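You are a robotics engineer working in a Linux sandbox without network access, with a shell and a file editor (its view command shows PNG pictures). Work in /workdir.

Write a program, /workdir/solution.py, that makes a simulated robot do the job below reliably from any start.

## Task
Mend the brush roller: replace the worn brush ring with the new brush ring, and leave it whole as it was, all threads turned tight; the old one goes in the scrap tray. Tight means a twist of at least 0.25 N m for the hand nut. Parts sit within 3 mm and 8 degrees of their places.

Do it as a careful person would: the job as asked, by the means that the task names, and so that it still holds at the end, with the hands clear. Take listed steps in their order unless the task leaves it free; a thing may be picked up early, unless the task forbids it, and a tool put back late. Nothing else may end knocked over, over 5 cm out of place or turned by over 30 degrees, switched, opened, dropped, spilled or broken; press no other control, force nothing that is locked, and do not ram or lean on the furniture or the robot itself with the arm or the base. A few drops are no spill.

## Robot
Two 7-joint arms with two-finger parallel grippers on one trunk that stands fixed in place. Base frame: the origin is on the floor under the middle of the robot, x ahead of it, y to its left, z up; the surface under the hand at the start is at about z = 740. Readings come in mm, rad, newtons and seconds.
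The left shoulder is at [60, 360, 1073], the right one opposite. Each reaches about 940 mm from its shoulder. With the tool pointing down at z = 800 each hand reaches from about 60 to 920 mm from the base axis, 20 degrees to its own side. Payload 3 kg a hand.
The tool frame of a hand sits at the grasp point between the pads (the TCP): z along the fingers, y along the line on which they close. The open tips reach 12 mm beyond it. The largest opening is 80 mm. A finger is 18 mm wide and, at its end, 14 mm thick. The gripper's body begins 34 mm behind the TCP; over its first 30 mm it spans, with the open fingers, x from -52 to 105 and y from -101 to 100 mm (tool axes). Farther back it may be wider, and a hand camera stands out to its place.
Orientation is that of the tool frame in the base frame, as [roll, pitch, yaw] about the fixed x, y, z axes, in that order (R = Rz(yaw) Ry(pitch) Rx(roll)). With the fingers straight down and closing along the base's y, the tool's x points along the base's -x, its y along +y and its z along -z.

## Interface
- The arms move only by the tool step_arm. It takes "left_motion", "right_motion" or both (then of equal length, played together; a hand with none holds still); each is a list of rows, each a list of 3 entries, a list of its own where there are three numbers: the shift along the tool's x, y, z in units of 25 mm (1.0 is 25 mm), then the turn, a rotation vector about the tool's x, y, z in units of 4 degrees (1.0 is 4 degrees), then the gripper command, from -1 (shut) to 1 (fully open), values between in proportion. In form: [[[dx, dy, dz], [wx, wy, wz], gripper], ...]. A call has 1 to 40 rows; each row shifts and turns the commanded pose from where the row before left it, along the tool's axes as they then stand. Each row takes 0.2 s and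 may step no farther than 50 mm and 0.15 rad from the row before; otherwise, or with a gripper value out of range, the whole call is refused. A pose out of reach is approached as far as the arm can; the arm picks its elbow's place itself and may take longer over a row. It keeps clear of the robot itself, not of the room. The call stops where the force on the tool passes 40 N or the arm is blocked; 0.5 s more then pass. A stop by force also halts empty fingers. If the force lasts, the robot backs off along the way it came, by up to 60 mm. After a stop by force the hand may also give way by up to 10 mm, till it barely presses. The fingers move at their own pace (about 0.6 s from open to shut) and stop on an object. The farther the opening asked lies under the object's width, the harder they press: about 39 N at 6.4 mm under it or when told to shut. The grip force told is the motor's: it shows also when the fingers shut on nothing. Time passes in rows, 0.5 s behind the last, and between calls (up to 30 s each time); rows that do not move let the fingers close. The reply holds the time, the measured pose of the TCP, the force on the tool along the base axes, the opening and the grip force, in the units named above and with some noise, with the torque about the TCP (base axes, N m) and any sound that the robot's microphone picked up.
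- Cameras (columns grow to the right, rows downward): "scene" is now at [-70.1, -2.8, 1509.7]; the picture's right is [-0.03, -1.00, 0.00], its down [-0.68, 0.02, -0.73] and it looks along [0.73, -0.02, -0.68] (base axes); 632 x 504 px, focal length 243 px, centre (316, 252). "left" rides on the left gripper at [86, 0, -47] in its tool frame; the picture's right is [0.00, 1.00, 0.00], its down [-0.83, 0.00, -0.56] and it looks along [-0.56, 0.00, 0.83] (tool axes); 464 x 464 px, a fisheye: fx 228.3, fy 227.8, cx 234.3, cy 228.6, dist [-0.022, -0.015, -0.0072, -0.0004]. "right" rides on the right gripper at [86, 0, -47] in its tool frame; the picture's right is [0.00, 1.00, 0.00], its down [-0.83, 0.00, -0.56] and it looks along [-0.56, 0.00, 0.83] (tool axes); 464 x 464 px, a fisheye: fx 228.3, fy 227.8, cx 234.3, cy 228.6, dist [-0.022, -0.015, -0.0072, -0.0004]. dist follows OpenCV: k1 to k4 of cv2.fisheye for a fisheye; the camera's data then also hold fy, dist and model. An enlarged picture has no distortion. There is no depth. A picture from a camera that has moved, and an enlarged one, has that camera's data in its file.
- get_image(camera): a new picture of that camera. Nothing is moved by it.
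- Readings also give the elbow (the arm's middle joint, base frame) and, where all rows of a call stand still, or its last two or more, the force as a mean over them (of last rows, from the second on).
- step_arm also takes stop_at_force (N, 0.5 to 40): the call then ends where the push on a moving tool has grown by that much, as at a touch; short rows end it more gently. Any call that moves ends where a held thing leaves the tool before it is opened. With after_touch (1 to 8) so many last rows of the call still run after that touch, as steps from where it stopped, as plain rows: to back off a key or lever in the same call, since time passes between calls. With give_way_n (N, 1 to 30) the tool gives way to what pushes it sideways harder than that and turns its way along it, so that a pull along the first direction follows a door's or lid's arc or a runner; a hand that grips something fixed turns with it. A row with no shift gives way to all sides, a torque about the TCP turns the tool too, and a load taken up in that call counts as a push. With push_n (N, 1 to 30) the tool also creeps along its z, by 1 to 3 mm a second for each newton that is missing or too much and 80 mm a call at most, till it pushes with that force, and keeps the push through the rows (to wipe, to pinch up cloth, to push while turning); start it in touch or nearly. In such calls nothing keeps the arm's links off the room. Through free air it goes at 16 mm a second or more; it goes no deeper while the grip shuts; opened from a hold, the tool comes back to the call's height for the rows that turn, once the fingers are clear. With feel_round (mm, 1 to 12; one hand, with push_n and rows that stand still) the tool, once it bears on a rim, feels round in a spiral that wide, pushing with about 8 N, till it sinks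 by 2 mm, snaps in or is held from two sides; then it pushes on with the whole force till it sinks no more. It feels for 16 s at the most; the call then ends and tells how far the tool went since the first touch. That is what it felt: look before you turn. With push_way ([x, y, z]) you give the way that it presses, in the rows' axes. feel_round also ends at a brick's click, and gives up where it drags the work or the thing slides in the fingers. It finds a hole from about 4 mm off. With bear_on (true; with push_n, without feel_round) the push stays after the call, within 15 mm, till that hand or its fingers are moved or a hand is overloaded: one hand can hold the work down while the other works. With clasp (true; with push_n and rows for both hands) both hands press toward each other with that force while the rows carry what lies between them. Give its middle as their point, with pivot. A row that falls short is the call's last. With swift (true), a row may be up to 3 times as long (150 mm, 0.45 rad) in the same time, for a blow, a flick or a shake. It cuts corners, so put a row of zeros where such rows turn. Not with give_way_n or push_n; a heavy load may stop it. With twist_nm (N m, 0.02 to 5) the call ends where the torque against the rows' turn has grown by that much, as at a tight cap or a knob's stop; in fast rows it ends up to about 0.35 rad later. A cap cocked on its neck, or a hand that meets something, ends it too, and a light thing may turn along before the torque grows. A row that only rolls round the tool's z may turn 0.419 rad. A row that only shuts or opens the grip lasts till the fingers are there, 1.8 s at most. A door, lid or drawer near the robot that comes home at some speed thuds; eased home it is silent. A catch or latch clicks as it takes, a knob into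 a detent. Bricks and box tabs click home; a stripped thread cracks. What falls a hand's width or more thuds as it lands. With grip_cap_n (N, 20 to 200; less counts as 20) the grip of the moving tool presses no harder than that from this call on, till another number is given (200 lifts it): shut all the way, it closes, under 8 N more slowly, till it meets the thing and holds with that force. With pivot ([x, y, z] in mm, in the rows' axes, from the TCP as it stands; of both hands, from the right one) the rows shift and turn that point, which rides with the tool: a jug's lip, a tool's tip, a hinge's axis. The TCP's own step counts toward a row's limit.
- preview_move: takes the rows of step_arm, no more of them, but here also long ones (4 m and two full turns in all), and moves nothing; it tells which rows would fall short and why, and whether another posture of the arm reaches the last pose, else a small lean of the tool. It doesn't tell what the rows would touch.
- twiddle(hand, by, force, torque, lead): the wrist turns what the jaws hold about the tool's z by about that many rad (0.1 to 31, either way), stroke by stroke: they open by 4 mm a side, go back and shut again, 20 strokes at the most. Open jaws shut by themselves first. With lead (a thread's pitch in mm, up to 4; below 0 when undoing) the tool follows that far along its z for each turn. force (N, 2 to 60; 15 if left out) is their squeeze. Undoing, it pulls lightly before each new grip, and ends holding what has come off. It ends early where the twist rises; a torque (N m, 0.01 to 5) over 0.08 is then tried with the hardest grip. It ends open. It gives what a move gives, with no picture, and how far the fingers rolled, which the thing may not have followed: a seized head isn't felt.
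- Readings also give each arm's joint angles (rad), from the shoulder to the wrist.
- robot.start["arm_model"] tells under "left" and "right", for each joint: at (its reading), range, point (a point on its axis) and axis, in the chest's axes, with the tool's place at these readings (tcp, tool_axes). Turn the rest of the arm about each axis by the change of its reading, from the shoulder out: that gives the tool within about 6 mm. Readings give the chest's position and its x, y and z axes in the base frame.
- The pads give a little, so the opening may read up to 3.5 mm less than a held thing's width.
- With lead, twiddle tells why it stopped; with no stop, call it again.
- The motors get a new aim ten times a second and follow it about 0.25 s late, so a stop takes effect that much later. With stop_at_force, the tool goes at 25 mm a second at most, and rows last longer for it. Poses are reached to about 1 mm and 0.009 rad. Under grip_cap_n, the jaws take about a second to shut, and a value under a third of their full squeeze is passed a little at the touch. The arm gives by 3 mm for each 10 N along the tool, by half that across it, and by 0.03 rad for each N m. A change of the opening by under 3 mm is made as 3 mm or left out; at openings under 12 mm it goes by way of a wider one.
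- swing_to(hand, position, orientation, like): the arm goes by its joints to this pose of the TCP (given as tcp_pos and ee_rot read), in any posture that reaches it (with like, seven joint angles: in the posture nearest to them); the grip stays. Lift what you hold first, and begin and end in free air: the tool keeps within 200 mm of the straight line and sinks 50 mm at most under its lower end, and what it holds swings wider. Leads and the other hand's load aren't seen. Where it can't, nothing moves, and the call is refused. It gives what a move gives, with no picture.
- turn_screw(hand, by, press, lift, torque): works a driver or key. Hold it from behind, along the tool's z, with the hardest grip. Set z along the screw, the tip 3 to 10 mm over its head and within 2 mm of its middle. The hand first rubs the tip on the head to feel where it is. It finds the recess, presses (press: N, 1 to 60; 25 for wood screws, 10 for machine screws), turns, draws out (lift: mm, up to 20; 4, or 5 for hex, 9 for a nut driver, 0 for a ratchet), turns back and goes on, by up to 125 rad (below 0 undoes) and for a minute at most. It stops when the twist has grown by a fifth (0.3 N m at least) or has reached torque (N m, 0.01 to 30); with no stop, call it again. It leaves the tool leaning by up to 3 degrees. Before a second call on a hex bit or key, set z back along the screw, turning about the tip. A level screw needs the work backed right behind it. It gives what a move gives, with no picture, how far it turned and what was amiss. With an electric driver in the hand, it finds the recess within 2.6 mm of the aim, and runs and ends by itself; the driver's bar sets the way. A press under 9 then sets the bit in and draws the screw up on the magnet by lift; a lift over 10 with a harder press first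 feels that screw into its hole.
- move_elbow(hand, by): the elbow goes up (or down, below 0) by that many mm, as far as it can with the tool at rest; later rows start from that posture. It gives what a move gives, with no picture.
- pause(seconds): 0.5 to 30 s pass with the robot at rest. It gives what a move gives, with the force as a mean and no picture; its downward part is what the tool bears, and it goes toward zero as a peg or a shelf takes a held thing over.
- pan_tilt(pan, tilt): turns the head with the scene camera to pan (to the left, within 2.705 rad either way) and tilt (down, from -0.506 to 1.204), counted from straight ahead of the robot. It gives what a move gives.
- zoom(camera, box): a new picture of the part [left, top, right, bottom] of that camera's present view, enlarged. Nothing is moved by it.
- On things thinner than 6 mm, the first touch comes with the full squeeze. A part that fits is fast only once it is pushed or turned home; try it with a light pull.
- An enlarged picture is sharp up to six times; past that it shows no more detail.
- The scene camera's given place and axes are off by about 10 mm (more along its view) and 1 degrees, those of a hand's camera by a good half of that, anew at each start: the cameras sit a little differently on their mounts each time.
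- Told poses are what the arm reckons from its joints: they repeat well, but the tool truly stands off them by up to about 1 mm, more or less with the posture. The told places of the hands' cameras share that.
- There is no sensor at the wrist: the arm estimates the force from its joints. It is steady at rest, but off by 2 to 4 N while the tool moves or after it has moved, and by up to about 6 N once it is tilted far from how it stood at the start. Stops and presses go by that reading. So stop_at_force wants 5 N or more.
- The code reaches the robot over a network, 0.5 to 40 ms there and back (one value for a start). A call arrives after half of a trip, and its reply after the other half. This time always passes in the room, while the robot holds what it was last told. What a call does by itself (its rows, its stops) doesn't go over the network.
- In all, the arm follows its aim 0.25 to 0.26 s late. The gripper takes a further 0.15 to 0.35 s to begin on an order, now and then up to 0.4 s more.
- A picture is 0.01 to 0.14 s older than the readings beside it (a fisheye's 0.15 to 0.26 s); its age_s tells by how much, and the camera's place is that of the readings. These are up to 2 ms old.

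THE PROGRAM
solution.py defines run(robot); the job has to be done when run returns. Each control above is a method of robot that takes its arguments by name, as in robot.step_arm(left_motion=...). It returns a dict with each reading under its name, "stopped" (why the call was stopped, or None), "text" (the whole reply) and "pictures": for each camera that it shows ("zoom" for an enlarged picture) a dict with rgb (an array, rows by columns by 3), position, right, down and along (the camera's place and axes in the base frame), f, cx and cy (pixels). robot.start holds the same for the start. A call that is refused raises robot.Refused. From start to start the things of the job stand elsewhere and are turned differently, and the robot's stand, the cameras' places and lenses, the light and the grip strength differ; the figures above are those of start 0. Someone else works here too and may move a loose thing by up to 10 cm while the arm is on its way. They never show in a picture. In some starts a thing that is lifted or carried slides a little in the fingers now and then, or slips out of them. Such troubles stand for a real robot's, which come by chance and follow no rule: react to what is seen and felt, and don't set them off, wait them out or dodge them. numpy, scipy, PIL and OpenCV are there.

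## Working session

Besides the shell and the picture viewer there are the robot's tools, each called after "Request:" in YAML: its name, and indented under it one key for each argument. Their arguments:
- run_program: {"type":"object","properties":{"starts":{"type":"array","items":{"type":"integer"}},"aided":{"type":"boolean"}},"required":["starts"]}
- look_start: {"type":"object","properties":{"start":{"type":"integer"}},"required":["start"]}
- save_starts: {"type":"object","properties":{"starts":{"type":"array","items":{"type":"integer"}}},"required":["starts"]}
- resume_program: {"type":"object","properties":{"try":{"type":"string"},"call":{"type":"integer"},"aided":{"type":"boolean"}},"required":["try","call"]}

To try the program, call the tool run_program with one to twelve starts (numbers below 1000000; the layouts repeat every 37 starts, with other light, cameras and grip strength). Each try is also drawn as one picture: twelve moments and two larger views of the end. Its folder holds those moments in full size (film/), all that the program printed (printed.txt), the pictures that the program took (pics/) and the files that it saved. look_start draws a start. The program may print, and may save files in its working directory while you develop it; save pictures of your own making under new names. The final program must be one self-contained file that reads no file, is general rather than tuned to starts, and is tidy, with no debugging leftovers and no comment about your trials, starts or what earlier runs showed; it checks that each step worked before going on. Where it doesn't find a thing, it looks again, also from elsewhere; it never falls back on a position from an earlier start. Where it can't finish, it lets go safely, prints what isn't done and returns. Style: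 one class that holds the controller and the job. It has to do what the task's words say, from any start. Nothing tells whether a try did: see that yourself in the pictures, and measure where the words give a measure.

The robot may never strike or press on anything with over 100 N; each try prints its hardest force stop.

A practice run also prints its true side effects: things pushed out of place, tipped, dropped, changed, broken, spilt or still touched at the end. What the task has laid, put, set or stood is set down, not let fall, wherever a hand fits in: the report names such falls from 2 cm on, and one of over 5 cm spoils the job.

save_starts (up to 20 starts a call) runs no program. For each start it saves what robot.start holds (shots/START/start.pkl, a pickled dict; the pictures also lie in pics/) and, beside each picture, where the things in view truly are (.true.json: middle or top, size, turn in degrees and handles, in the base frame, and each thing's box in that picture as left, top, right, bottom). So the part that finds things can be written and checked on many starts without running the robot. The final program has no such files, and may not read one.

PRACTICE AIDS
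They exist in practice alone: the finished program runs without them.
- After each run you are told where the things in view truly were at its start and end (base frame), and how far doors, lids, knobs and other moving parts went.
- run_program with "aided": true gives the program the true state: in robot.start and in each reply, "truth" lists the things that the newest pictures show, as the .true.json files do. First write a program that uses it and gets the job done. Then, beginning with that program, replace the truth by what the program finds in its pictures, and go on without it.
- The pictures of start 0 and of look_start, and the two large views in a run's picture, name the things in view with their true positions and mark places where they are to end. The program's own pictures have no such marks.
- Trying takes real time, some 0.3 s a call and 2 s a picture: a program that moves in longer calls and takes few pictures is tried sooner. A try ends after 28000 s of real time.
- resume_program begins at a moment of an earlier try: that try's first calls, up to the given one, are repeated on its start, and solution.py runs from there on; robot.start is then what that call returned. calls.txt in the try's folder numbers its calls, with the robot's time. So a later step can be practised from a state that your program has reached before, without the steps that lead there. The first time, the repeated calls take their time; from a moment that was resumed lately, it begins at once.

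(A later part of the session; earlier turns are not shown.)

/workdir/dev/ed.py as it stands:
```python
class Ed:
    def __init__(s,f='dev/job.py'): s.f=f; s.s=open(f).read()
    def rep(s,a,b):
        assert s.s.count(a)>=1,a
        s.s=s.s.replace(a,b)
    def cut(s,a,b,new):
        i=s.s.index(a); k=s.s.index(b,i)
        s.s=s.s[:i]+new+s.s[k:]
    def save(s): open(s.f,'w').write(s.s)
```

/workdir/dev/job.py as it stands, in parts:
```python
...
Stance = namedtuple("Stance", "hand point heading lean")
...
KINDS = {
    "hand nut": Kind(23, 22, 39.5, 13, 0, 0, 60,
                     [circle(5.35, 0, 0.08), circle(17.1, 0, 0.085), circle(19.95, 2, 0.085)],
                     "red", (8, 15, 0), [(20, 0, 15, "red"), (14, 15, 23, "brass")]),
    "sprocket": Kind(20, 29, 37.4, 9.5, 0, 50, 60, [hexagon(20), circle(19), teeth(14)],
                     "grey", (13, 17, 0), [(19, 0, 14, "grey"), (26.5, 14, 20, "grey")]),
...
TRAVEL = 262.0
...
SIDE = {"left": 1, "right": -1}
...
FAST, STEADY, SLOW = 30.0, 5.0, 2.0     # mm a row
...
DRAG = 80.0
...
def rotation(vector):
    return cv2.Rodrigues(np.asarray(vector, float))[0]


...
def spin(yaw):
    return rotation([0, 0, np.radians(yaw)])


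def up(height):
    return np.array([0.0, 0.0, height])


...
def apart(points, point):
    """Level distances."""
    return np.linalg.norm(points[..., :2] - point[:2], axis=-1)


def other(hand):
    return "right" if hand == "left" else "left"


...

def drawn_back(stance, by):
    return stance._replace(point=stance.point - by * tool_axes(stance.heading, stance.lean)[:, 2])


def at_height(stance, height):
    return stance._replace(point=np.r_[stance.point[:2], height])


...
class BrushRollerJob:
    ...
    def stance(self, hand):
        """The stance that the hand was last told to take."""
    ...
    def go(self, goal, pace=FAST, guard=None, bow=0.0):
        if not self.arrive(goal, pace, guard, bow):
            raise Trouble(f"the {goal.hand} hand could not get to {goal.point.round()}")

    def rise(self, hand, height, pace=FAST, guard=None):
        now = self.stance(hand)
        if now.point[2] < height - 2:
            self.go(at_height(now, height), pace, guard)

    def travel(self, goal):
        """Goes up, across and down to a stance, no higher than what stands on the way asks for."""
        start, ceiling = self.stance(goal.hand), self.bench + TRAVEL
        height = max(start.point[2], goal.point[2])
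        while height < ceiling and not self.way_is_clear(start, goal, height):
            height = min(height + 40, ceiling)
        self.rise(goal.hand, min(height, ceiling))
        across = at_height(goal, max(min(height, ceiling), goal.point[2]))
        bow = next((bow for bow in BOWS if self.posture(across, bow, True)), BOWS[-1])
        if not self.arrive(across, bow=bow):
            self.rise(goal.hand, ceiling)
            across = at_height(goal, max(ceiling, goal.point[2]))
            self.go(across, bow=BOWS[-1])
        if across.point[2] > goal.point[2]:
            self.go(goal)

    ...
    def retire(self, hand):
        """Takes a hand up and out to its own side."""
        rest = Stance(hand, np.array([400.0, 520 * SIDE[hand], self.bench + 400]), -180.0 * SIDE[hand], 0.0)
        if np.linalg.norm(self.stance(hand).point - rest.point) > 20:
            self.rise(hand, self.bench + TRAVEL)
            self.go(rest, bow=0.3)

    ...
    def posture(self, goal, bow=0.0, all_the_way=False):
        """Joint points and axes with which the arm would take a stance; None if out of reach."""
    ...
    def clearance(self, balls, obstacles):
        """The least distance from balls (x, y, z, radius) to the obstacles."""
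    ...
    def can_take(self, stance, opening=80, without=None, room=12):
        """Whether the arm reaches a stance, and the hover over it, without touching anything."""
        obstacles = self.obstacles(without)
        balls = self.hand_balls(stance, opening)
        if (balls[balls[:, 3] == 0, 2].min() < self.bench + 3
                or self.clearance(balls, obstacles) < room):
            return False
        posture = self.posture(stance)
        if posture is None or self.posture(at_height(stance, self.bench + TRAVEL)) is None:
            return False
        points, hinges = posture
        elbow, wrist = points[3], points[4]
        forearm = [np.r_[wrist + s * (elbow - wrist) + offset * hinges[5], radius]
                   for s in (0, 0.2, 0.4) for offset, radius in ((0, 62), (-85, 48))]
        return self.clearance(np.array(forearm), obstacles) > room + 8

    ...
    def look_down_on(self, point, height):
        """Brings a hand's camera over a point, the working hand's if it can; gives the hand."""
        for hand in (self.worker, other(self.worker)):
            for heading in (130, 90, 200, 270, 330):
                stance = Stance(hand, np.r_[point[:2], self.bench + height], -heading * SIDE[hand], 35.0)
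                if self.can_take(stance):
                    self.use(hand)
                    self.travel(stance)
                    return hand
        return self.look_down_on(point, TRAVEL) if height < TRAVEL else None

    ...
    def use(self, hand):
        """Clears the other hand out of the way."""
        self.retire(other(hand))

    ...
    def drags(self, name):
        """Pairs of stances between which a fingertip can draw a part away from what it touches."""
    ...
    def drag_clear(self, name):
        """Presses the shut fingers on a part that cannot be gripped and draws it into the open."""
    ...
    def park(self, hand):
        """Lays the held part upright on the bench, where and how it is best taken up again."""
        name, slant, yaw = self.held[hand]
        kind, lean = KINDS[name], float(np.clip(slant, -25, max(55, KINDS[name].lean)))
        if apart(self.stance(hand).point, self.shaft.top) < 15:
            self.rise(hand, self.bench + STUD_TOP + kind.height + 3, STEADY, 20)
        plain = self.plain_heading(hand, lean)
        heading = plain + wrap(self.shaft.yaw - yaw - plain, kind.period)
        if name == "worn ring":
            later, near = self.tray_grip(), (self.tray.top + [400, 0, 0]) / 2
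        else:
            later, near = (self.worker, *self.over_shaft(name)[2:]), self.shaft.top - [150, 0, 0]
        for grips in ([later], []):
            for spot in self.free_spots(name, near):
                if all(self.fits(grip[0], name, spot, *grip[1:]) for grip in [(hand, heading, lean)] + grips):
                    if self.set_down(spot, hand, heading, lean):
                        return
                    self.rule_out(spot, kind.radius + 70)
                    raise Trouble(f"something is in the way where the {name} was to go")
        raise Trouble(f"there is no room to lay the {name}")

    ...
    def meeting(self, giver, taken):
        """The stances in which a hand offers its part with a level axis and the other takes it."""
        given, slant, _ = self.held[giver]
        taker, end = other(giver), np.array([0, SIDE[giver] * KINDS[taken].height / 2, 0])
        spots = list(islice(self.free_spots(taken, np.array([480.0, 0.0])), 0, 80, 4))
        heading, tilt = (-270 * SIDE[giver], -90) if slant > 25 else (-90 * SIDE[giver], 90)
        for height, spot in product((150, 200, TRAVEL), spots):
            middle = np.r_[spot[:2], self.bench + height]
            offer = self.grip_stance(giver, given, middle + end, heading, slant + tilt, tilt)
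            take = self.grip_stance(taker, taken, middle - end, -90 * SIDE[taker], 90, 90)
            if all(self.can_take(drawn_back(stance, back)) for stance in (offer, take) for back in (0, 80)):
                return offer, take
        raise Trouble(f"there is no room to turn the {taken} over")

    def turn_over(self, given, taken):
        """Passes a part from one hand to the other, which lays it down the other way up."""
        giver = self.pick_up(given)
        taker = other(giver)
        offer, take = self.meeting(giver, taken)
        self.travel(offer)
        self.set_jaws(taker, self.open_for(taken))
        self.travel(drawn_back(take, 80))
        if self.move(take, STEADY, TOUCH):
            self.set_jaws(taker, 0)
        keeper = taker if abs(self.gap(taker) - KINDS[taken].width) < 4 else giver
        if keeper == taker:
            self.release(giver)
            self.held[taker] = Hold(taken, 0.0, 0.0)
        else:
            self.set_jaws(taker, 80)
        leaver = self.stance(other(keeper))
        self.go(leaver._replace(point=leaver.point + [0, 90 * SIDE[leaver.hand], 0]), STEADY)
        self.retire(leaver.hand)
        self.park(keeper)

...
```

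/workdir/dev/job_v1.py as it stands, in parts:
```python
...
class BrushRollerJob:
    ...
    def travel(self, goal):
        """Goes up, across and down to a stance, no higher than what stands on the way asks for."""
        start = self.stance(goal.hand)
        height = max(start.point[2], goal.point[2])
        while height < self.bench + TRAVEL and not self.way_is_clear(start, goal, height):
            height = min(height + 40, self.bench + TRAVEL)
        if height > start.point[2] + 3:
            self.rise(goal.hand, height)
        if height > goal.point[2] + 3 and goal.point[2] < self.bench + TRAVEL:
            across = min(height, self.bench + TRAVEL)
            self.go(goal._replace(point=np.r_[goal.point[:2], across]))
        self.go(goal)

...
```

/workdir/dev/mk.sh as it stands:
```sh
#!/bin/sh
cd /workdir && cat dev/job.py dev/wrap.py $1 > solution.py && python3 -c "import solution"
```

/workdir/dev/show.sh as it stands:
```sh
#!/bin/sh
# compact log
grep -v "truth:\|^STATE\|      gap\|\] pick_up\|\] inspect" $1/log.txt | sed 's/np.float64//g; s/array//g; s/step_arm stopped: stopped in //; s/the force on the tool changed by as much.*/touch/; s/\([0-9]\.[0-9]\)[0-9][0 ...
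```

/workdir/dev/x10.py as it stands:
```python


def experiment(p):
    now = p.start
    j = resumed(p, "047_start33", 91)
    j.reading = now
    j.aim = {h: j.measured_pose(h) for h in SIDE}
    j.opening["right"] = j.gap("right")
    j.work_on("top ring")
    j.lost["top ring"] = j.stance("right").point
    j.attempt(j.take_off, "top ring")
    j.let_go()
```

```bash
cd /workdir && sh dev/show.sh runs/048_start33 240
```

```text
[92 t=376] search top ring [ 469.7 12.2 1002.5]
[93 t=379] candidates right top ring [ 469.7 12.2 1002.5]
 -> [([426.7, 28.2, 771.9]), ([426.7, 28.2, 771.9]), ([425.7, 24.2, 755.9]), ([485.7, 24.2, 755.9])] cpu 1.1
[94 t=379] examine top ring [426.7 28.2 771.9]
[96 t=384] sight right top ring [426.7 28.2 771.9] 30 xyzwt
 -> [427.2 27.3 774.7] yaw 6.9 tilt [-1.1 1.2] score 0.50 ERR [ 2.2 2.3 -2.3] yawerr -0.1 truetilt 165 cpu 0.5 share 0.98
[97 t=384] sight right upturned top ring [426.7 28.2 771.9] 30 xyzwt
 -> [426.6 28.1 777.8] yaw 6.6 tilt [-13.2 4.4] score 0.93 ERR [1.6 3.1 0.8] yawerr -0.4 truetilt 165 cpu 0.4 share 1.00
 -> True cpu 0.9
[98 t=384] stand_up upturned top ring
[98 t=384] drag_clear upturned top ring
 [103 t=396] row 14 (right hand): touch
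 SHORT Stance(hand='right', point=([486.5, -23.8, 845.8]), heading=(134.9), lean=(0.2)) (30.0, None, 0.0) {} at [485.9 -25.4 841.9] 134.9 0.2 joints [0.2, 0.3, 0.4, 2.2, -0.2, 0.56, 1.6] ['clock: 403.6', 'left_tcp_pos: [399.9, 519.7, 1143.6
[106 t=404] check_neighbours [426.6 28.1 785.8]
[108 t=410] sight right new ring [586. 165.4 771.9]
 -> [593.2 163.4 771.9] yaw -20.3 tilt [0. 0.] score 0.88 ERR [ 1.2 -0.6 -0.1] yawerr -0.3 truetilt 0 cpu 0.4 share 1.00
[109 t=410] sight right hand nut [399.9 -20.5 762.9]
 -> None; true (([454. , -73. , 762.5]), 95.0, 0)
[110 t=410] sight right sprocket [ 419. -101.7 759.9]
 -> [ 417.8 -101.5 759.9] yaw -0.6 tilt [0. 0.] score 0.78 ERR [-0.2 -0.5 -0.1] yawerr -0.6 truetilt 0 cpu 0.2 share 1.00
[111 t=410] sight right end disc [419.4 118.8 755.9]
 -> [419.1 119.7 755.9] yaw 0.0 tilt [0. 0.] score 0.90 ERR [ 1.1 -0.3 -0.1] yawerr 0.0 truetilt 0 cpu 0.1 share 1.00
 drag_clear TROUBLE the upturned top ring had to be drawn into the open
 stand_up TROUBLE the upturned top ring had to be drawn into the open
PRINT trying again: the upturned top ring had to be drawn into the open
[113 t=412] search hand nut [399.9 -20.5 762.9]
[114 t=414] candidates right hand nut [399.9 -20.5 762.9]
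 -> [([453.9, -74.5, 762.9]), ([455.9, -76.5, 751.4])] cpu 1.1
[115 t=414] examine hand nut [453.9 -74.5 762.9]
[117 t=420] sight right hand nut [453.9 -74.5 762.9] 30 xyzwt
 -> [454.4 -73.6 763.6] yaw 4.0 tilt [1.4 0.8] score 0.85 ERR [ 0.4 -0.6 1.1] yawerr -1.0 truetilt 0 cpu 0.2 share 0.83
[118 t=420] sight right upturned hand nut [453.9 -74.5 762.9] 30 xyzwt
 -> None; true (([454. , -73. , 762.5]), 95.0, 0)
 -> True cpu 0.4
[120 t=423] search top ring [426.6 28.1 785.8]
[122 t=428] candidates right top ring [426.6 28.1 785.8]
 -> [([487.6, -23.9, 771.9]), ([487.6, -23.9, 771.9]), ([484.6, -27.9, 755.9]), ([474.6, 32.1, 755.9])] cpu 1.0
[123 t=428] examine top ring [487.6 -23.9 771.9]
[126 t=441] sight right top ring [487.6 -23.9 771.9] 30 xyzwt
 -> [485.9 -22.6 772.7] yaw 4.8 tilt [ 1.1 -1.1] score 0.45 ERR [ 2.9 1.4 -3.3] yawerr -2.2 truetilt 167 cpu 0.5 share 0.98
[127 t=441] sight right upturned top ring [487.6 -23.9 771.9] 30 xyzwt
 -> [487. -22.9 777. ] yaw 6.1 tilt [-10.3 7.4] score 0.89 ERR [4. 1.1 1. ] yawerr -0.9 truetilt 167 cpu 0.3 share 0.98
 -> True cpu 0.9
[128 t=441] stand_up upturned top ring
[128 t=441] drag_clear upturned top ring
 [134 t=461] row 14 (right hand): touch
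[136 t=468] check_neighbours [487. -22.9 785. ]
[138 t=473] sight right new ring [586. 165.4 771.9]
 -> [593.6 163.6 771.9] yaw -20.2 tilt [0. 0.] score 0.81 ERR [ 1.6 -0.4 -0.1] yawerr -0.2 truetilt 0 cpu 0.4 share 1.00
[139 t=473] sight right sprocket [ 419. -101.7 759.9]
 -> [ 417. -102.7 759.9] yaw -2.5 tilt [0. 0.] score 0.83 ERR [ 0. -0.7 -0.1] yawerr -0.5 truetilt 0 cpu 0.2 share 1.00
[140 t=473] sight right end disc [419.4 118.8 755.9]
 -> [419.2 120. 755.9] yaw 0.0 tilt [0. 0.] score 0.88 ERR [ 1.2 -0. -0.1] yawerr 0.0 truetilt 0 cpu 0.2 share 1.00
[141 t=473] sight right hand nut [454.4 -73.6 762.9]
 -> [448.2 -76. 762.9] yaw 7.7 tilt [0. 0.] score 0.62 ERR [ 3.2 2. -4.6] yawerr -0.3 truetilt 24 cpu 0.2 share 1.00
 drag_clear TROUBLE the upturned top ring had to be drawn into the open
 stand_up TROUBLE the upturned top ring had to be drawn into the open
PRINT trying again: the upturned top ring had to be drawn into the open
[143 t=476] search top ring [487. -22.9 785. ]
[144 t=477] candidates right top ring [487. -22.9 785. ]
 -> [([477. , 48.1, 771.9]), ([477. , 48.1, 771.9]), ([477. , 49.1, 755.9]), ([477. , -10.9, 755.9]), ([537. , 49.1, 755.9])] cpu 1.1
[145 t=477] examine top ring [477. 48.1 771.9]
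[147 t=482] sight right top ring [477. 48.1 771.9] 30 xyzwt
 -> [476.7 47. 771.4] yaw 9.3 tilt [0.4 2.8] score 0.48 ERR [ 0.7 -1. -0.6] yawerr -0.7 truetilt 180 cpu 0.5 share 1.00
[148 t=482] sight right upturned top ring [477. 48.1 771.9] 30 xyzwt
 -> [476.4 47.6 773.9] yaw 9.3 tilt [0.9 0.8] score 0.94 ERR [ 0.4 -0.4 1.9] yawerr -0.7 truetilt 180 cpu 0.3 share 1.00
 -> True cpu 0.9
[149 t=482] turn_over upturned top ring top ring
[151 t=492] calibrate_on_bench left
[151 t=492] calibrate left sprocket [ 419. -101.7 759.9]
 -> [ 417.1 -101.3 759.5] mount [ 0.6 -3.1 -4.6 0.2 0.1 -0.2] true (([ 417., -102., 760.]), -92.0, 0)
[189 t=562] sight left upturned top ring [476.4 47.6 771.9]
 -> [475.4 49. 771.9] yaw 9.6 tilt [0. 0.] score 0.99 ERR [-0.6 1. -0.1] yawerr -0.4 truetilt 180 cpu 0.2 share 1.00
[190 t=562] grasp upturned top ring left -110.4 35
[197 t=575] meeting left top ring
 -> (Stance(hand='left', point=([ 406.5, 21.5, 1001.9]), heading=-270.0, lean=-55.0), Stance(hand='right', point=([ 378. , -14.5, 1001.9]), heading=90.0, lean=90.0)) cpu 0.6
 SLIP at [445.6, 56.6, 1005.6] [398.8, -520.8, 1142.5] 2.9 80.0
 [199 t=579] row 6 (left hand): the held thing left the tool; the commanded pose is now the measured one
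 [199] heard: thud
 turn_over TROUBLE the upturned top ring slipped out of the fingers
PRINT trying again: the upturned top ring slipped out of the fingers
[201 t=583] search top ring [ 444.6 55.2 1002. ]
[203 t=594] candidates right top ring [ 444.6 55.2 1002. ]
 -> [([579.6, 9.2, 771.9])] cpu 0.8
[204 t=594] examine top ring [579.6 9.2 771.9]
[205 t=597] sight right top ring [579.6 9.2 771.9] 30 xyzwt
 -> None; true (([597., -10., 806.]), -90.0, 0)
[206 t=597] sight right upturned top ring [579.6 9.2 771.9] 30 xyzwt
 -> None; true (([597., -10., 806.]), -90.0, 0)
 -> False cpu 0.7
[208 t=601] candidates right top ring [ 264.6 55.2 1002. ]
 -> [] cpu 0.8
[210 t=604] candidates right top ring [ 444.6 -124.8 1002. ]
 -> [] cpu 1.1
[212 t=609] candidates right top ring [ 444.6 235.2 1002. ]
 -> [([488.6, 274.2, 771.9]), ([489.6, 274.2, 771.9]), ([490.6, 273.2, 755.9]), ([430.6, 273.2, 755.9]), ([490.6, 333.2, 755.9]), ([488.6, 213.2, 755.9])] cpu 1.0
[213 t=609] examine top ring [488.6 274.2 771.9]
[215 t=614] sight right top ring [488.6 274.2 771.9] 30 xyzwt
 -> [488.8 273.5 770.3] yaw -20.0 tilt [1.1 3.6] score 0.48 ERR [ 0.8 -1.5 -1.7] yawerr -1.0 truetilt 180 cpu 0.5 share 1.00
[216 t=614] sight right upturned top ring [488.6 274.2 771.9] 30 xyzwt
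 -> [488.5 274.2 773.7] yaw -19.2 tilt [0.7 0.7] score 0.95 ERR [ 0.5 -0.8 1.7] yawerr -0.2 truetilt 180 cpu 0.3 share 1.00
 -> True cpu 0.8
[217 t=614] turn_over upturned top ring top ring
[222 t=635] sight left upturned top ring [488.5 274.2 771.9]
 -> [487.3 275.1 771.9] yaw -19.0 tilt [0. 0.] score 1.02 ERR [-0.7 0.1 -0.1] yawerr 0.0 truetilt 180 cpu 0.2 share 1.00
[223 t=635] grasp upturned top ring left -78.9 35
[230 t=649] meeting left top ring
 -> (Stance(hand='left', point=([ 546.5, -178.5, 1001.9]), heading=-270.0, lean=-55.0), Stance(hand='right', point=([ 518. , -214.5, 1001.9]), heading=90.0, lean=90.0)) cpu 0.7
[240 t=690] park right
[240 t=690] set_down [358. 0. 771.9] right 180.0 0.0
 [244 t=704] row 9 (right hand): touch
[247 t=708] sight right top ring [358. 0. 771.9]
 -> [357.9 0.1 771.9] yaw -0.1 tilt [0. 0.] score 0.77 ERR [ 0.9 -0.9 -0.1] yawerr -0.1 truetilt 0 cpu 0.4 share 0.98
[248 t=708] take_off top ring
PRINT END 252 calls, clock 720.1 cpu 24
```

View /workdir/runs/048_start33/film.png

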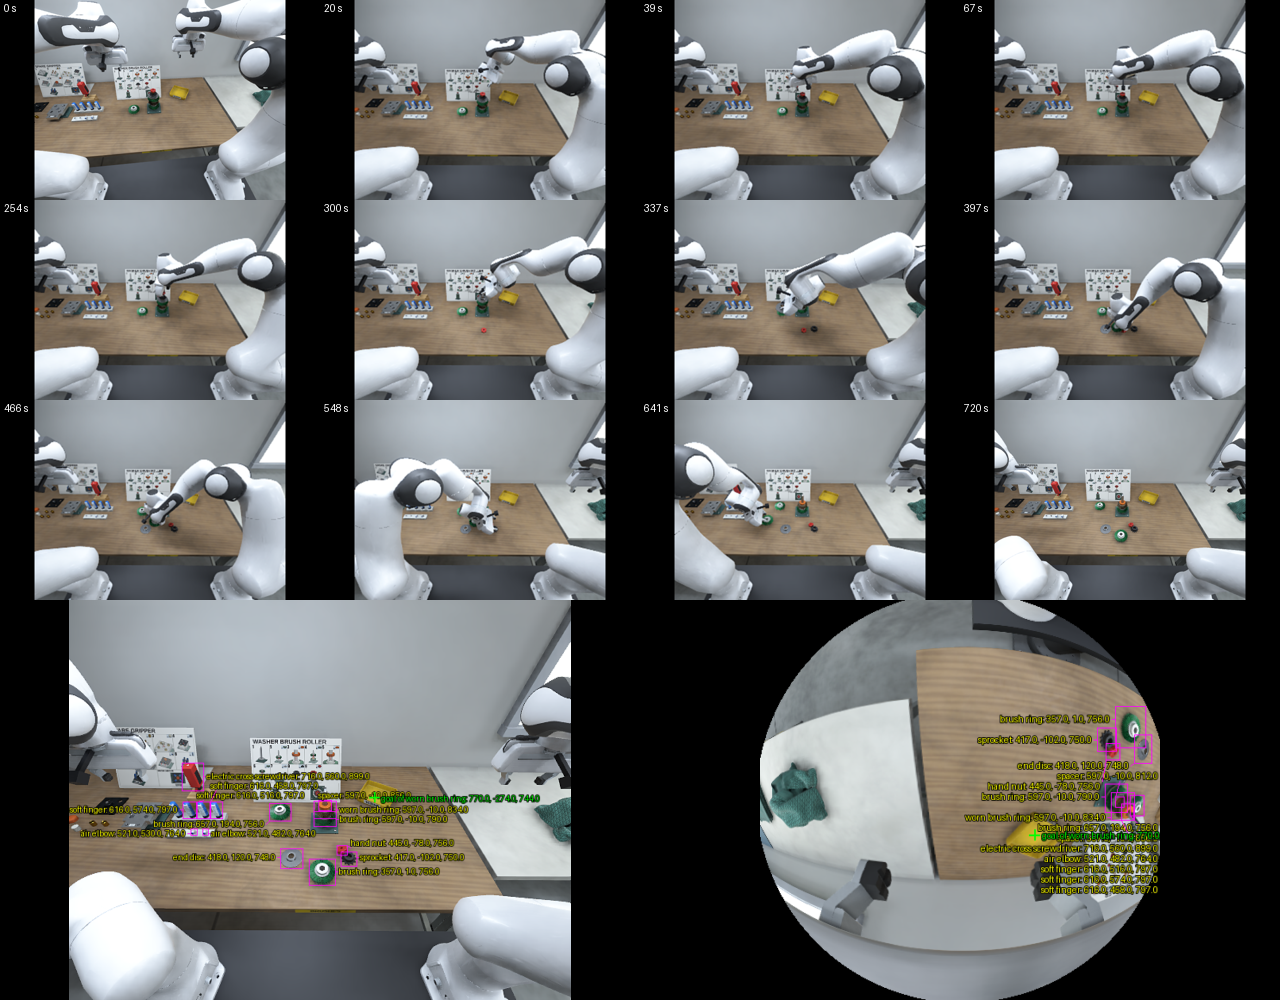

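```bash
cd /workdir && cat > dev/e2.py <<'EOF'
import sys; sys.path.insert(0,'dev')
from ed import Ed
e=Ed()
e.cut("    def drags(self, name):","    def drag_clear(",'''    def drags(self, name):
        """Pairs of stances between which the fingertips can draw a part away from what it touches."""
        place, obstacles = self.lying[name], self.obstacles(name)
        downhill = rotation(np.radians([*place.tilt, 0]))[:, 2]

        def merit(way):
            balls = [np.r_[(place.top + share * way)[:2], 0, KINDS[name].radius] for share in (0.3, 0.6, 1)]
            return 3 * way @ downhill + sum(min(self.clearance(ball[None], obstacles), 30) for ball in balls)

        ways = [DRAG * spin(angle)[:, 0] for angle in range(0, 360, 15)]
        ways = [way for way in ways if self.bare[np.argmin(apart(self.bare, place.top + way)), 2] > 0]
        for way, lean, hand, heading in product(sorted(ways, key=merit, reverse=True)[:6], (0, 20, -20, 35),
                                                (self.worker, other(self.worker)), range(90, 391, 45)):
            ends = [Stance(hand, place.top + shift + up(8), -heading * SIDE[hand], lean) for shift in (0, way)]
            if all(self.can_take(end, 0, name, 2) for end in ends):
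                yield ends

''')
e.save()
EOF
python3 dev/e2.py; sh dev/mk.sh dev/x10.py; sed -n 174,180p runs/047_start31/calls.txt; grep STATE runs/047_start31/log.txt runs/047_start28/log.txt
```

```text
174 524.1 s step_arm
175 524.2 s get_image
176 524.3 s zoom
177 530.3 s step_arm
178 536.8 s step_arm
179 539.2 s step_arm
180 539.2 s zoom
runs/047_start31/log.txt:STATE 29 take_off ('hand nut',)
runs/047_start31/log.txt:STATE 50 take_off ('sprocket',)
runs/047_start31/log.txt:STATE 69 take_off ('end disc',)
runs/047_start31/log.txt:STATE 89 take_off ('top ring',)
runs/047_start31/log.txt:STATE 111 take_off ('spacer',)
runs/047_start31/log.txt:STATE 130 take_off ('worn ring',)
runs/047_start31/log.txt:STATE 150 measure_shaft ()
runs/047_start31/log.txt:STATE 153 scrap ()
runs/047_start31/log.txt:STATE 176 put_on ('new ring',)
runs/047_start28/log.txt:STATE 21 take_off ('hand nut',)
runs/047_start28/log.txt:STATE 70 take_off ('sprocket',)
runs/047_start28/log.txt:STATE 89 take_off ('end disc',)
runs/047_start28/log.txt:STATE 109 take_off ('top ring',)
runs/047_start28/log.txt:STATE 128 take_off ('spacer',)
runs/047_start28/log.txt:STATE 147 take_off ('worn ring',)
runs/047_start28/log.txt:STATE 166 measure_shaft ()
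runs/047_start28/log.txt:STATE 170 scrap ()
runs/047_start28/log.txt:STATE 230 put_on ('new ring',)
runs/047_start28/log.txt:STATE 250 put_on ('spacer',)
runs/047_start28/log.txt:STATE 269 put_on ('top ring',)
runs/047_start28/log.txt:STATE 288 put_on ('end disc',)
runs/047_start28/log.txt:STATE 308 put_on ('sprocket',)
runs/047_start28/log.txt:STATE 327 put_on ('hand nut',)
runs/047_start28/log.txt:STATE 347 check_scrap ()
```

Request:
resume_program:
  try: "runs/047_start33"
  call: 103
  aided: true

```text
start 33: the program ran to its end; ended at 604 s after 112 calls; force stops 1, the hardest at 44 N; side effects: brush ring is still touched; picture: runs/049_start33/film.png
truly, at the start (base frame, mm): brush ring middle [597.0, -10.0, 790.0], turned -90.0 degrees; brush ring middle [592.0, 164.0, 756.0], turned 10.0 degrees; brush ring middle [597.0, -10.0, 878.0], turned -90.0 degrees; end disc middle [597.0, -10.0, 902.0], turned -90.0 degrees; sprocket middle [597.0, -10.0, 920.0], turned -90.0 degrees; hand nut middle [597.0, -10.0, 941.0], turned -90.0 degrees; worn brush ring middle [597.0, -10.0, 834.0], turned -90.0 degrees; scrap tray top [770.0, -274.0, 744.0], turned -120.0 degrees
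truly, at the end (base frame, mm): brush ring middle [597.0, -10.0, 790.0], turned -90.0 degrees; spacer middle [597.0, -10.0, 812.0], turned -90.0 degrees; brush ring middle [592.0, 164.0, 756.0], turned 10.0 degrees; spacer middle [597.0, -10.0, 856.0], turned -89.0 degrees; brush ring middle [353.0, -85.0, 982.0], turned -15.0 degrees; end disc middle [418.0, 120.0, 748.0], turned -91.0 degrees; sprocket middle [418.0, -101.0, 750.0], turned -90.0 degrees; hand nut middle [388.0, -41.0, 751.0], turned 107.0 degrees; worn brush ring middle [597.0, -10.0, 834.0], turned -89.0 degrees; scrap tray top [770.0, -274.0, 744.0], turned -120.0 degrees; scrap tray middle [770.0, -274.0, 757.0], turned -120.0 degrees; leaflet middle [826.0, 122.0, 873.0], turned -90.0 degrees
trying again: the upturned top ring had to be drawn into the open
trying again: the left hand could not get to [507. -89. 890.]
trying again: the right hand could not get to [ 318.   40. 1002.]
trying again: the right hand could not get to [ 318.   40. 1002.]
trying again: the right hand could not get to [ 318.   40. 1002.]
ne 276, in go
    raise Trouble(f"the {goal.hand} hand could not get to {goal.point.round()}")
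          ~~~~~~~^^^^^^^^^^^^^^^^^^^^^^^^^^^^^^^^^^^^^^^^^^^^^^^^^^^^^^^^^^^^^^^
  File "solution.py", line 1560, in _count
    if _seen[text] > (1 if "nut is not seen in its place" in text else 3): raise KeyboardInterrupt(text)
                                                                           ^^^^^^^^^^^^^^^^^^^^^^^^^^^^^
KeyboardInterrupt: the right hand could not get to [ 318.   40. 1002.]

END 203 calls, clock 604.3 cpu 14
```

```bash
cd /workdir && sh dev/show.sh runs/049_start33 420 | cut -c1-420
```

```text
[92 t=376] search top ring [ 469.7 12.2 1002.5]
[93 t=379] candidates right top ring [ 469.7 12.2 1002.5]
 -> [([426.7, 28.2, 771.9]), ([426.7, 28.2, 771.9]), ([425.7, 24.2, 755.9]), ([485.7, 24.2, 755.9])] cpu 1.1
[94 t=379] examine top ring [426.7 28.2 771.9]
[96 t=384] sight right top ring [426.7 28.2 771.9] 30 xyzwt
 -> [427.1 27.6 775.5] yaw 7.0 tilt [-3.5 3.5] score 0.50 ERR [ 2.1 2.6 -1.5] yawerr -0.0 truetilt 165 cpu 0.5 share 0.98
[97 t=384] sight right upturned top ring [426.7 28.2 771.9] 30 xyzwt
 -> [426.6 28.2 777.6] yaw 6.7 tilt [-13.1 4.2] score 0.93 ERR [1.6 3.2 0.6] yawerr -0.3 truetilt 165 cpu 0.4 share 1.00
 -> True cpu 0.9
[98 t=384] stand_up upturned top ring
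[98 t=384] drag_clear upturned top ring
 [103 t=396] row 14 (right hand): touch
[105 t=404] check_neighbours [426.6 28.2 785.6]
[107 t=409] sight right new ring [586. 165.4 771.9]
 -> [593.2 163.2 771.9] yaw -20.2 tilt [0. 0.] score 0.87 ERR [ 1.2 -0.8 -0.1] yawerr -0.2 truetilt 0 cpu 0.4 share 1.00
[108 t=409] sight right hand nut [399.9 -20.5 762.9]
 -> None; true (([388. , -41. , 762.5]), 107.0, 0)
[109 t=409] sight right sprocket [ 419. -101.7 759.9]
 -> [ 418. -101.7 759.9] yaw -0.5 tilt [0. 0.] score 0.81 ERR [ 0. -0.7 -0.1] yawerr -0.5 truetilt 0 cpu 0.2 share 1.00
[110 t=409] sight right end disc [419.4 118.8 755.9]
 -> [419.2 119.4 755.9] yaw 0.0 tilt [0. 0.] score 0.85 ERR [ 1.2 -0.6 -0.1] yawerr 0.0 truetilt 0 cpu 0.2 share 1.00
 drag_clear TROUBLE the upturned top ring had to be drawn into the open
 stand_up TROUBLE the upturned top ring had to be drawn into the open
PRINT trying again: the upturned top ring had to be drawn into the open
[112 t=411] search hand nut [399.9 -20.5 762.9]
[113 t=413] candidates right hand nut [399.9 -20.5 762.9]
 -> [([388.9, -41.5, 762.9]), ([389.9, -42.5, 751.4])] cpu 1.1
[114 t=413] examine hand nut [388.9 -41.5 762.9]
[116 t=417] sight right hand nut [388.9 -41.5 762.9] 30 xyzwt
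 -> [388.8 -41.5 764.1] yaw 16.3 tilt [1. 1.] score 1.09 ERR [ 0.8 -0.5 1.6] yawerr -0.7 truetilt 0 cpu 0.2 share 1.00
[117 t=417] sight right upturned hand nut [388.9 -41.5 762.9] 30 xyzwt
 -> None; true (([388. , -41. , 762.5]), 107.0, 0)
 -> True cpu 0.5
[119 t=420] search top ring [426.6 28.2 785.6]
[121 t=423] candidates right top ring [426.6 28.2 785.6]
 -> [([497.6, 48.2, 771.9]), ([497.6, 47.2, 771.9]), ([498.6, 46.2, 755.9]), ([500.6, 106.2, 755.9]), ([438.6, 46.2, 755.9])] cpu 1.1
[122 t=423] examine top ring [497.6 48.2 771.9]
[124 t=434] sight right top ring [497.6 48.2 771.9] 30 xyzwt
 -> [497.6 47.4 772. ] yaw 6.6 tilt [-2. 0.2] score 0.56 ERR [ 1.6 -1.6 -0. ] yawerr -0.4 truetilt 180 cpu 0.4 share 1.00
[125 t=434] sight right upturned top ring [497.6 48.2 771.9] 30 xyzwt
 -> [497.3 47.3 773.3] yaw 7.2 tilt [-0.7 0.4] score 0.93 ERR [ 1.3 -1.7 1.3] yawerr 0.2 truetilt 180 cpu 0.3 share 1.00
 -> True cpu 0.8
[126 t=434] turn_over upturned top ring top ring
[128 t=444] calibrate_on_bench left
[128 t=444] calibrate left sprocket [ 419. -101.7 759.9]
 -> [ 418. -100.1 760.2] mount [ 0.6 -2.8 -4.2 0.2 0.1 -0.1] true (([ 418., -101., 760.]), -90.0, 0)
[166 t=514] sight left upturned top ring [497.3 47.3 771.9]
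 -> [495.7 49.3 771.9] yaw 6.8 tilt [0. 0.] score 0.99 ERR [-0.3 0.3 -0.1] yawerr -0.2 truetilt 180 cpu 0.3 share 1.00
[167 t=514] grasp upturned top ring left -98.2 35
[174 t=528] meeting left top ring
 -> (Stance(hand='left', point=([ 506.5, -178.5, 889.9]), heading=-270.0, lean=-55.0), Stance(hand='right', point=([ 478. , -214.5, 889.9]), heading=90.0, lean=90.0)) cpu 0.2
 SHORT Stance(hand='left', point=([506.5, -88.5, 889.9]), heading=(-270.0), lean=(-55.0)) (5.0, None, 0.0) {} at [497. -98.1 891. ] -271.8 -53.5 joints [-0.4, 1.0, 1.1, 2.2, -0.3, -0.0, -1.0] ['clock: 563.6', 'left_tcp_pos: [497.0, -94.9, 893.4]']
 [186 t=565] row 3 (left hand): the force on the tool passed its limit at 44 N (the readings are from after the stop); the commanded pose is now the measured one
 turn_over TROUBLE the left hand could not get to [507. -89. 890.]
PRINT trying again: the left hand could not get to [507. -89. 890.]
[186 t=565] park right
[186 t=565] set_down [318. 40. 771.9] right 180.0 0.0
 SHORT Stance(hand='right', point=([ 318. , 40. , 1001.9]), heading=180.0, lean=0.0) (30.0, None, 0.0) {} at [ 372. -45.1 1001.4] 149.8 30.3 joints [-0.1, -0.1, 0.6, 2.3, 0.59, 1.21, 0.8] ['clock: 570.9', 'left_tcp_pos: [496.9, -94.1, 893.8]']
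 SHORT Stance(hand='right', point=([ 318. , 40. , 1001.9]), heading=180.0, lean=0.0) (5.0, 12) {} at [ 372.2 -45.2 1001.2] 149.8 30.4 joints [-0.1, -0.12, 0.6, 2.3, 0.59, 1.21, 0.8] ['clock: 571.6', 'left_tcp_pos: [496.9, -94.1, 893.9]']
 SHORT Stance(hand='right', point=([ 318. , 40. , 1001.9]), heading=180.0, lean=0.0) (30.0, None, 0.9) {} at [ 356.9 -88.2 1002.1] 175.3 4.7 joints [-0.0, -0.4, 0.7, 2.5, 0.4, 1.0, 0.4] ['clock: 577.7', 'left_tcp_pos: [496.9, -94.0, 893.9]']
 SHORT Stance(hand='right', point=([ 318. , 40. , 1001.9]), heading=180.0, lean=0.0) (5.0, 12) {} at [ 356.8 -88.4 1001.8] 175.3 4.7 joints [-0.0, -0.4, 0.77, 2.5, 0.4, 1.0, 0.4] ['clock: 578.5', 'left_tcp_pos: [497.0, -94.0, 893.9]']
 set_down TROUBLE the right hand could not get to [ 318. 40. 1002.]
 park TROUBLE the right hand could not get to [ 318. 40. 1002.]
PRINT trying again: the right hand could not get to [ 318. 40. 1002.]
[191 t=578] park right
[191 t=578] set_down [318. 40. 771.9] right 180.0 0.0
 SHORT Stance(hand='right', point=([ 318. , 40. , 1001.8]), heading=180.0, lean=0.0) (30.0, None, 0.0) {} at [ 356.8 -88.4 1001.8] 175.3 4.7 joints [-0.0, -0.4, 0.77, 2.5, 0.4, 1.0, 0.4] ['clock: 579.3', 'left_tcp_pos: [497.0, -94.0, 893.9]']
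 SHORT Stance(hand='right', point=([ 318. , 40. , 1001.8]), heading=180.0, lean=0.0) (5.0, 12) {} at [ 356.8 -88.4 1001.8] 175.3 4.7 joints [-0.0, -0.4, 0.77, 2.5, 0.4, 1.0, 0.4] ['clock: 580.0', 'left_tcp_pos: [497.0, -94.0, 893.9]']
 SHORT Stance(hand='right', point=([ 318. , 40. , 1001.9]), heading=180.0, lean=0.0) (30.0, None, 0.9) {} at [ 354. -87.4 1001.5] 179.2 0.6 joints [-0.03, -0.4, 0.7, 2.6, 0.4, 0.9, 0.4] ['clock: 586.4', 'left_tcp_pos: [496.9, -94.0, 893.9]']
 SHORT Stance(hand='right', point=([ 318. , 40. , 1001.9]), heading=180.0, lean=0.0) (5.0, 12) {} at [ 354.1 -87.6 1001.6] 179.2 0.6 joints [-0.03, -0.4, 0.7, 2.6, 0.4, 0.9, 0.4] ['clock: 587.1', 'left_tcp_pos: [496.9, -94.0, 893.9]']
 set_down TROUBLE the right hand could not get to [ 318. 40. 1002.]
 park TROUBLE the right hand could not get to [ 318. 40. 1002.]
PRINT trying again: the right hand could not get to [ 318. 40. 1002.]
[195 t=587] park right
[195 t=587] set_down [318. 40. 771.9] right 180.0 0.0
 SHORT Stance(hand='right', point=([ 318. , 40. , 1001.6]), heading=180.0, lean=0.0) (30.0, None, 0.0) {} at [ 354.1 -87.6 1001.6] 179.2 0.6 joints [-0.03, -0.4, 0.7, 2.6, 0.4, 0.9, 0.4] ['clock: 587.9', 'left_tcp_pos: [496.9, -94.0, 893.9]']
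 SHORT Stance(hand='right', point=([ 318. , 40. , 1001.6]), heading=180.0, lean=0.0) (5.0, 12) {} at [ 354.1 -87.6 1001.6] 179.2 0.6 joints [-0.03, -0.4, 0.7, 2.6, 0.4, 0.9, 0.4] ['clock: 588.6', 'left_tcp_pos: [496.9, -94.0, 893.9]']
 SHORT Stance(hand='right', point=([ 318. , 40. , 1001.9]), heading=180.0, lean=0.0) (30.0, None, 0.9) {} at [ 353.3 -86.5 1001.9] 180.0 0.3 joints [-0.0, -0.4, 0.7, 2.6, 0.4, 0.9, 0.4] ['clock: 595.0', 'left_tcp_pos: [496.9, -94.0, 893.9]']
 SHORT Stance(hand='right', point=([ 318. , 40. , 1001.9]), heading=180.0, lean=0.0) (5.0, 12) {} at [ 353.4 -85.8 1001.4] 180.0 0.3 joints [-0.0, -0.4, 0.7, 2.6, 0.4, 0.9, 0.4] ['clock: 595.7', 'left_tcp_pos: [497.0, -94.0, 893.9]']
 set_down TROUBLE the right hand could not get to [ 318. 40. 1002.]
 park TROUBLE the right hand could not get to [ 318. 40. 1002.]
PRINT trying again: the right hand could not get to [ 318. 40. 1002.]
[199 t=596] park right
[199 t=596] set_down [318. 40. 771.9] right 180.0 0.0
 SHORT Stance(hand='right', point=([ 318. , 40. , 1001.4]), heading=180.0, lean=0.0) (30.0, None, 0.0) {} at [ 353.4 -85.8 1001.3] 180.0 0.3 joints [-0.0, -0.4, 0.78, 2.6, 0.4, 0.9, 0.4] ['clock: 596.5', 'left_tcp_pos: [497.0, -94.0, 893.9]']
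 SHORT Stance(hand='right', point=([ 318. , 40. , 1001.4]), heading=180.0, lean=0.0) (5.0, 12) {} at [ 353.4 -85.8 1001.3] 180.0 0.3 joints [-0.0, -0.4, 0.78, 2.6, 0.4, 0.9, 0.4] ['clock: 597.3', 'left_tcp_pos: [497.0, -94.0, 893.9]']
 SHORT Stance(hand='right', point=([ 318. , 40. , 1001.9]), heading=180.0, lean=0.0) (30.0, None, 0.9) {} at [ 353.6 -85.5 1001.8] 180.0 -0.1 joints [-0.0, -0.4, 0.7, 2.6, 0.4, 0.9, 0.4] ['clock: 603.6', 'left_tcp_pos: [497.0, -94.0, 893.9]']
 SHORT Stance(hand='right', point=([ 318. , 40. , 1001.9]), heading=180.0, lean=0.0) (5.0, 12) {} at [ 353.5 -85.7 1001.9] 180.0 -0.1 joints [-0.0, -0.4, 0.7, 2.6, 0.4, 0.9, 0.4] ['clock: 604.3', 'left_tcp_pos: [497.0, -94.0, 893.9]']
PRINT ne 276, in go
 raise Trouble(f"the {goal.hand} hand could not get to {goal.point.round()}")
 ~~~~~~~^^^^^^^^^^^^^^^^^^^^^^^^^^^^^^^^^^^^^^^^^^^^^^^^^^^^^^^^^^^^^^^
 File "solution.py", line 1560, in _count
 if _seen[text] > (1 if "nut is not seen in its place" in text else 3): raise KeyboardInterrupt(text)
 ^^^^^^^^^^^^^^^^^^^^^^^^^^^^^
KeyboardInterrupt: the right hand could not get to [ 318. 40. 1002.]

PRINT END 203 calls, clock 604.3 cpu 14
```

View /workdir/runs/049_start33/film.png

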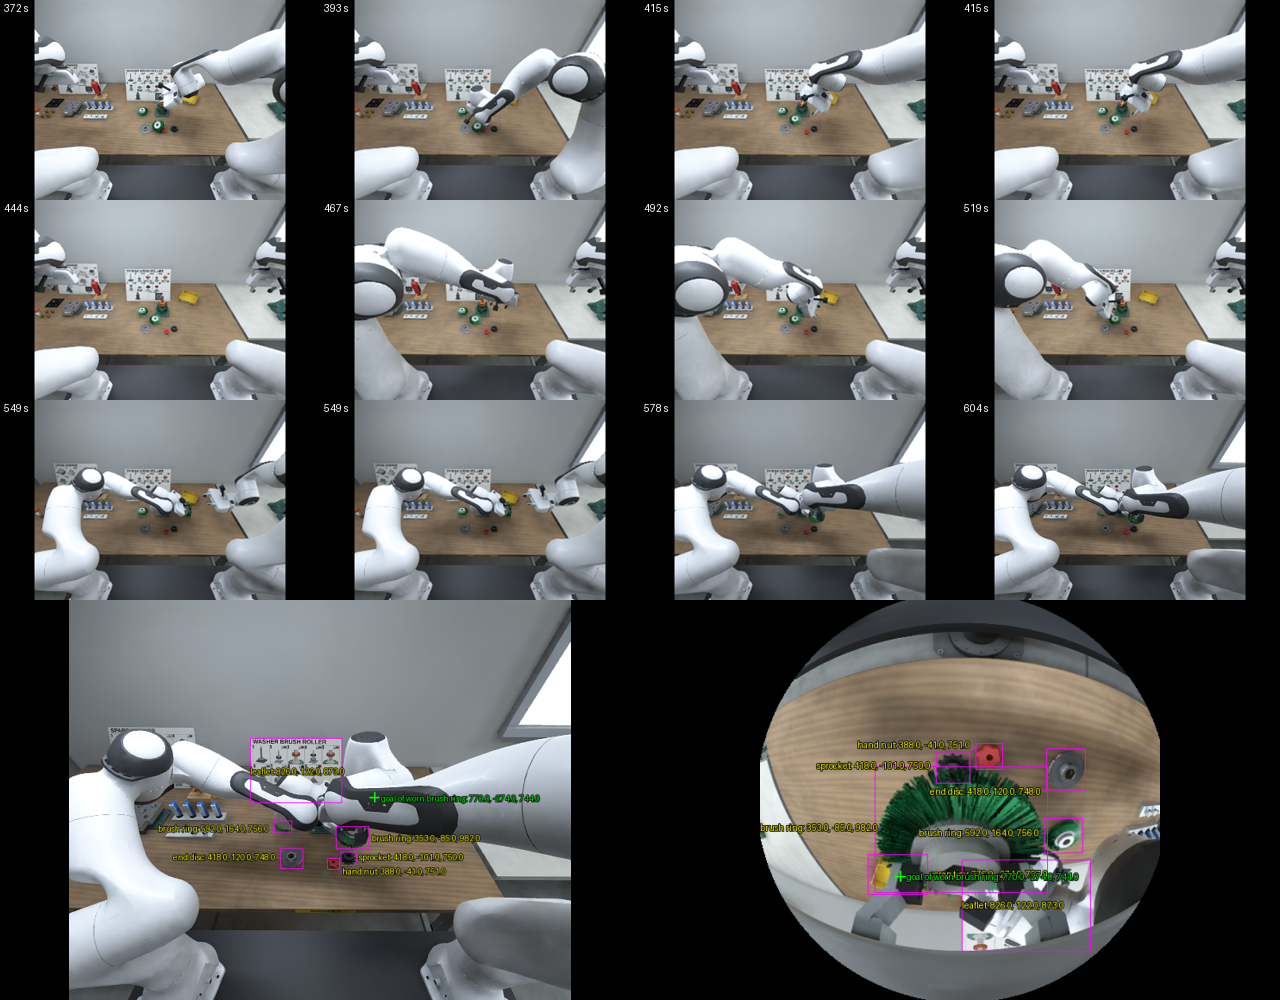

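```bash
cd /workdir && cat > dev/e3.py <<'EOF'
import sys; sys.path.insert(0,'dev')
from ed import Ed
e=Ed()
e.cut("def drawn_back(","def at_height(",'''def drawn_aside(stance, by):
    """A stance shifted toward its arm's own side."""
    return stance._replace(point=stance.point + [0, by * SIDE[stance.hand], 0])


''')
e.rep("if all(self.can_take(drawn_back(stance, back)) for stance in (offer, take) for back in (0, 80)):",
      "if all(self.can_take(drawn_aside(stance, by)) for stance in (offer, take) for by in (0, 45, 90)):")
e.rep("self.travel(drawn_back(take, 80))","self.travel(drawn_aside(take, 90))")
e.cut("        leaver = self.stance(other(keeper))","        self.park(keeper)",'''        self.go(drawn_aside(self.stance(other(keeper)), 90), STEADY, 15)
''')
e.rep('''        if apart(self.stance(hand).point, self.shaft.top) < 15:
''','''        self.use(hand)
        if apart(self.stance(hand).point, self.shaft.top) < 15:
''')
e.rep('''    def travel(self, goal):
''','''    def ceiling(self, *stances):
        """The height at which a hand passes over everything; it takes more if it leans far."""
        return self.bench + TRAVEL + 70 * any(not -40 < stance.lean < 75 for stance in stances)

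    def travel(self, goal):
''')
e.rep('''        start, ceiling = self.stance(goal.hand), self.bench + TRAVEL
        height = max(start.point[2], goal.point[2])
''','''        start = self.stance(goal.hand)
        height, ceiling = max(start.point[2], goal.point[2]), self.ceiling(start, goal)
''')
e.rep('''            self.rise(hand, self.bench + TRAVEL)
            self.go(rest, bow=0.3)''','''            self.rise(hand, self.ceiling(self.stance(hand)))
            self.go(rest, bow=0.3)''')
e.rep("self.posture(at_height(stance, self.bench + TRAVEL)) is None","self.posture(at_height(stance, self.ceiling(stance))) is None")
e.save()
EOF
python3 dev/e3.py; grep -n drawn_back dev/job.py; sh dev/mk.sh dev/x10.py
```

```text
(no output)
```

Request:
resume_program:
  try: "runs/047_start33"
  call: 103
  aided: true

```text
start 33: the program ran to its end; ended at 669 s after 133 calls; force stops 0; side effects: none; picture: runs/050_start33/film.png
truly, at the start (base frame, mm): brush ring middle [597.0, -10.0, 790.0], turned -90.0 degrees; brush ring middle [592.0, 164.0, 756.0], turned 10.0 degrees; brush ring middle [597.0, -10.0, 878.0], turned -90.0 degrees; end disc middle [597.0, -10.0, 902.0], turned -90.0 degrees; sprocket middle [597.0, -10.0, 920.0], turned -90.0 degrees; hand nut middle [597.0, -10.0, 941.0], turned -90.0 degrees; worn brush ring middle [597.0, -10.0, 834.0], turned -90.0 degrees; scrap tray top [770.0, -274.0, 744.0], turned -120.0 degrees
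truly, at the end (base frame, mm): brush ring middle [597.0, -10.0, 790.0], turned -90.0 degrees; spacer middle [597.0, -10.0, 812.0], turned -90.0 degrees; brush ring middle [592.0, 164.0, 756.0], turned 10.0 degrees; spacer middle [597.0, -10.0, 856.0], turned -89.0 degrees; brush ring middle [314.0, 40.0, 756.0], turned -18.0 degrees; end disc middle [418.0, 120.0, 748.0], turned -91.0 degrees; sprocket middle [418.0, -101.0, 750.0], turned -90.0 degrees; hand nut middle [379.0, -39.0, 751.0], turned 93.0 degrees; worn brush ring middle [597.0, -10.0, 834.0], turned -89.0 degrees; scrap tray top [770.0, -274.0, 744.0], turned -120.0 degrees; air elbow middle [521.0, 530.0, 764.0], turned -90.0 degrees; air elbow middle [521.0, 482.0, 764.0], turned -90.0 degrees; electric cross screwdriver middle [716.0, 560.0, 899.0], turned -90.0 degrees; soft finger middle [616.0, 516.0, 797.0], turned -90.0 degrees; soft finger middle [616.0, 574.0, 797.0], turned -90.0 degrees; soft finger middle [616.0, 458.0, 797.0], turned -90.0 degrees
trying again: the upturned top ring had to be drawn into the open
trying again: the upturned top ring slipped out of the fingers
END 224 calls, clock 668.5 cpu 19
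```

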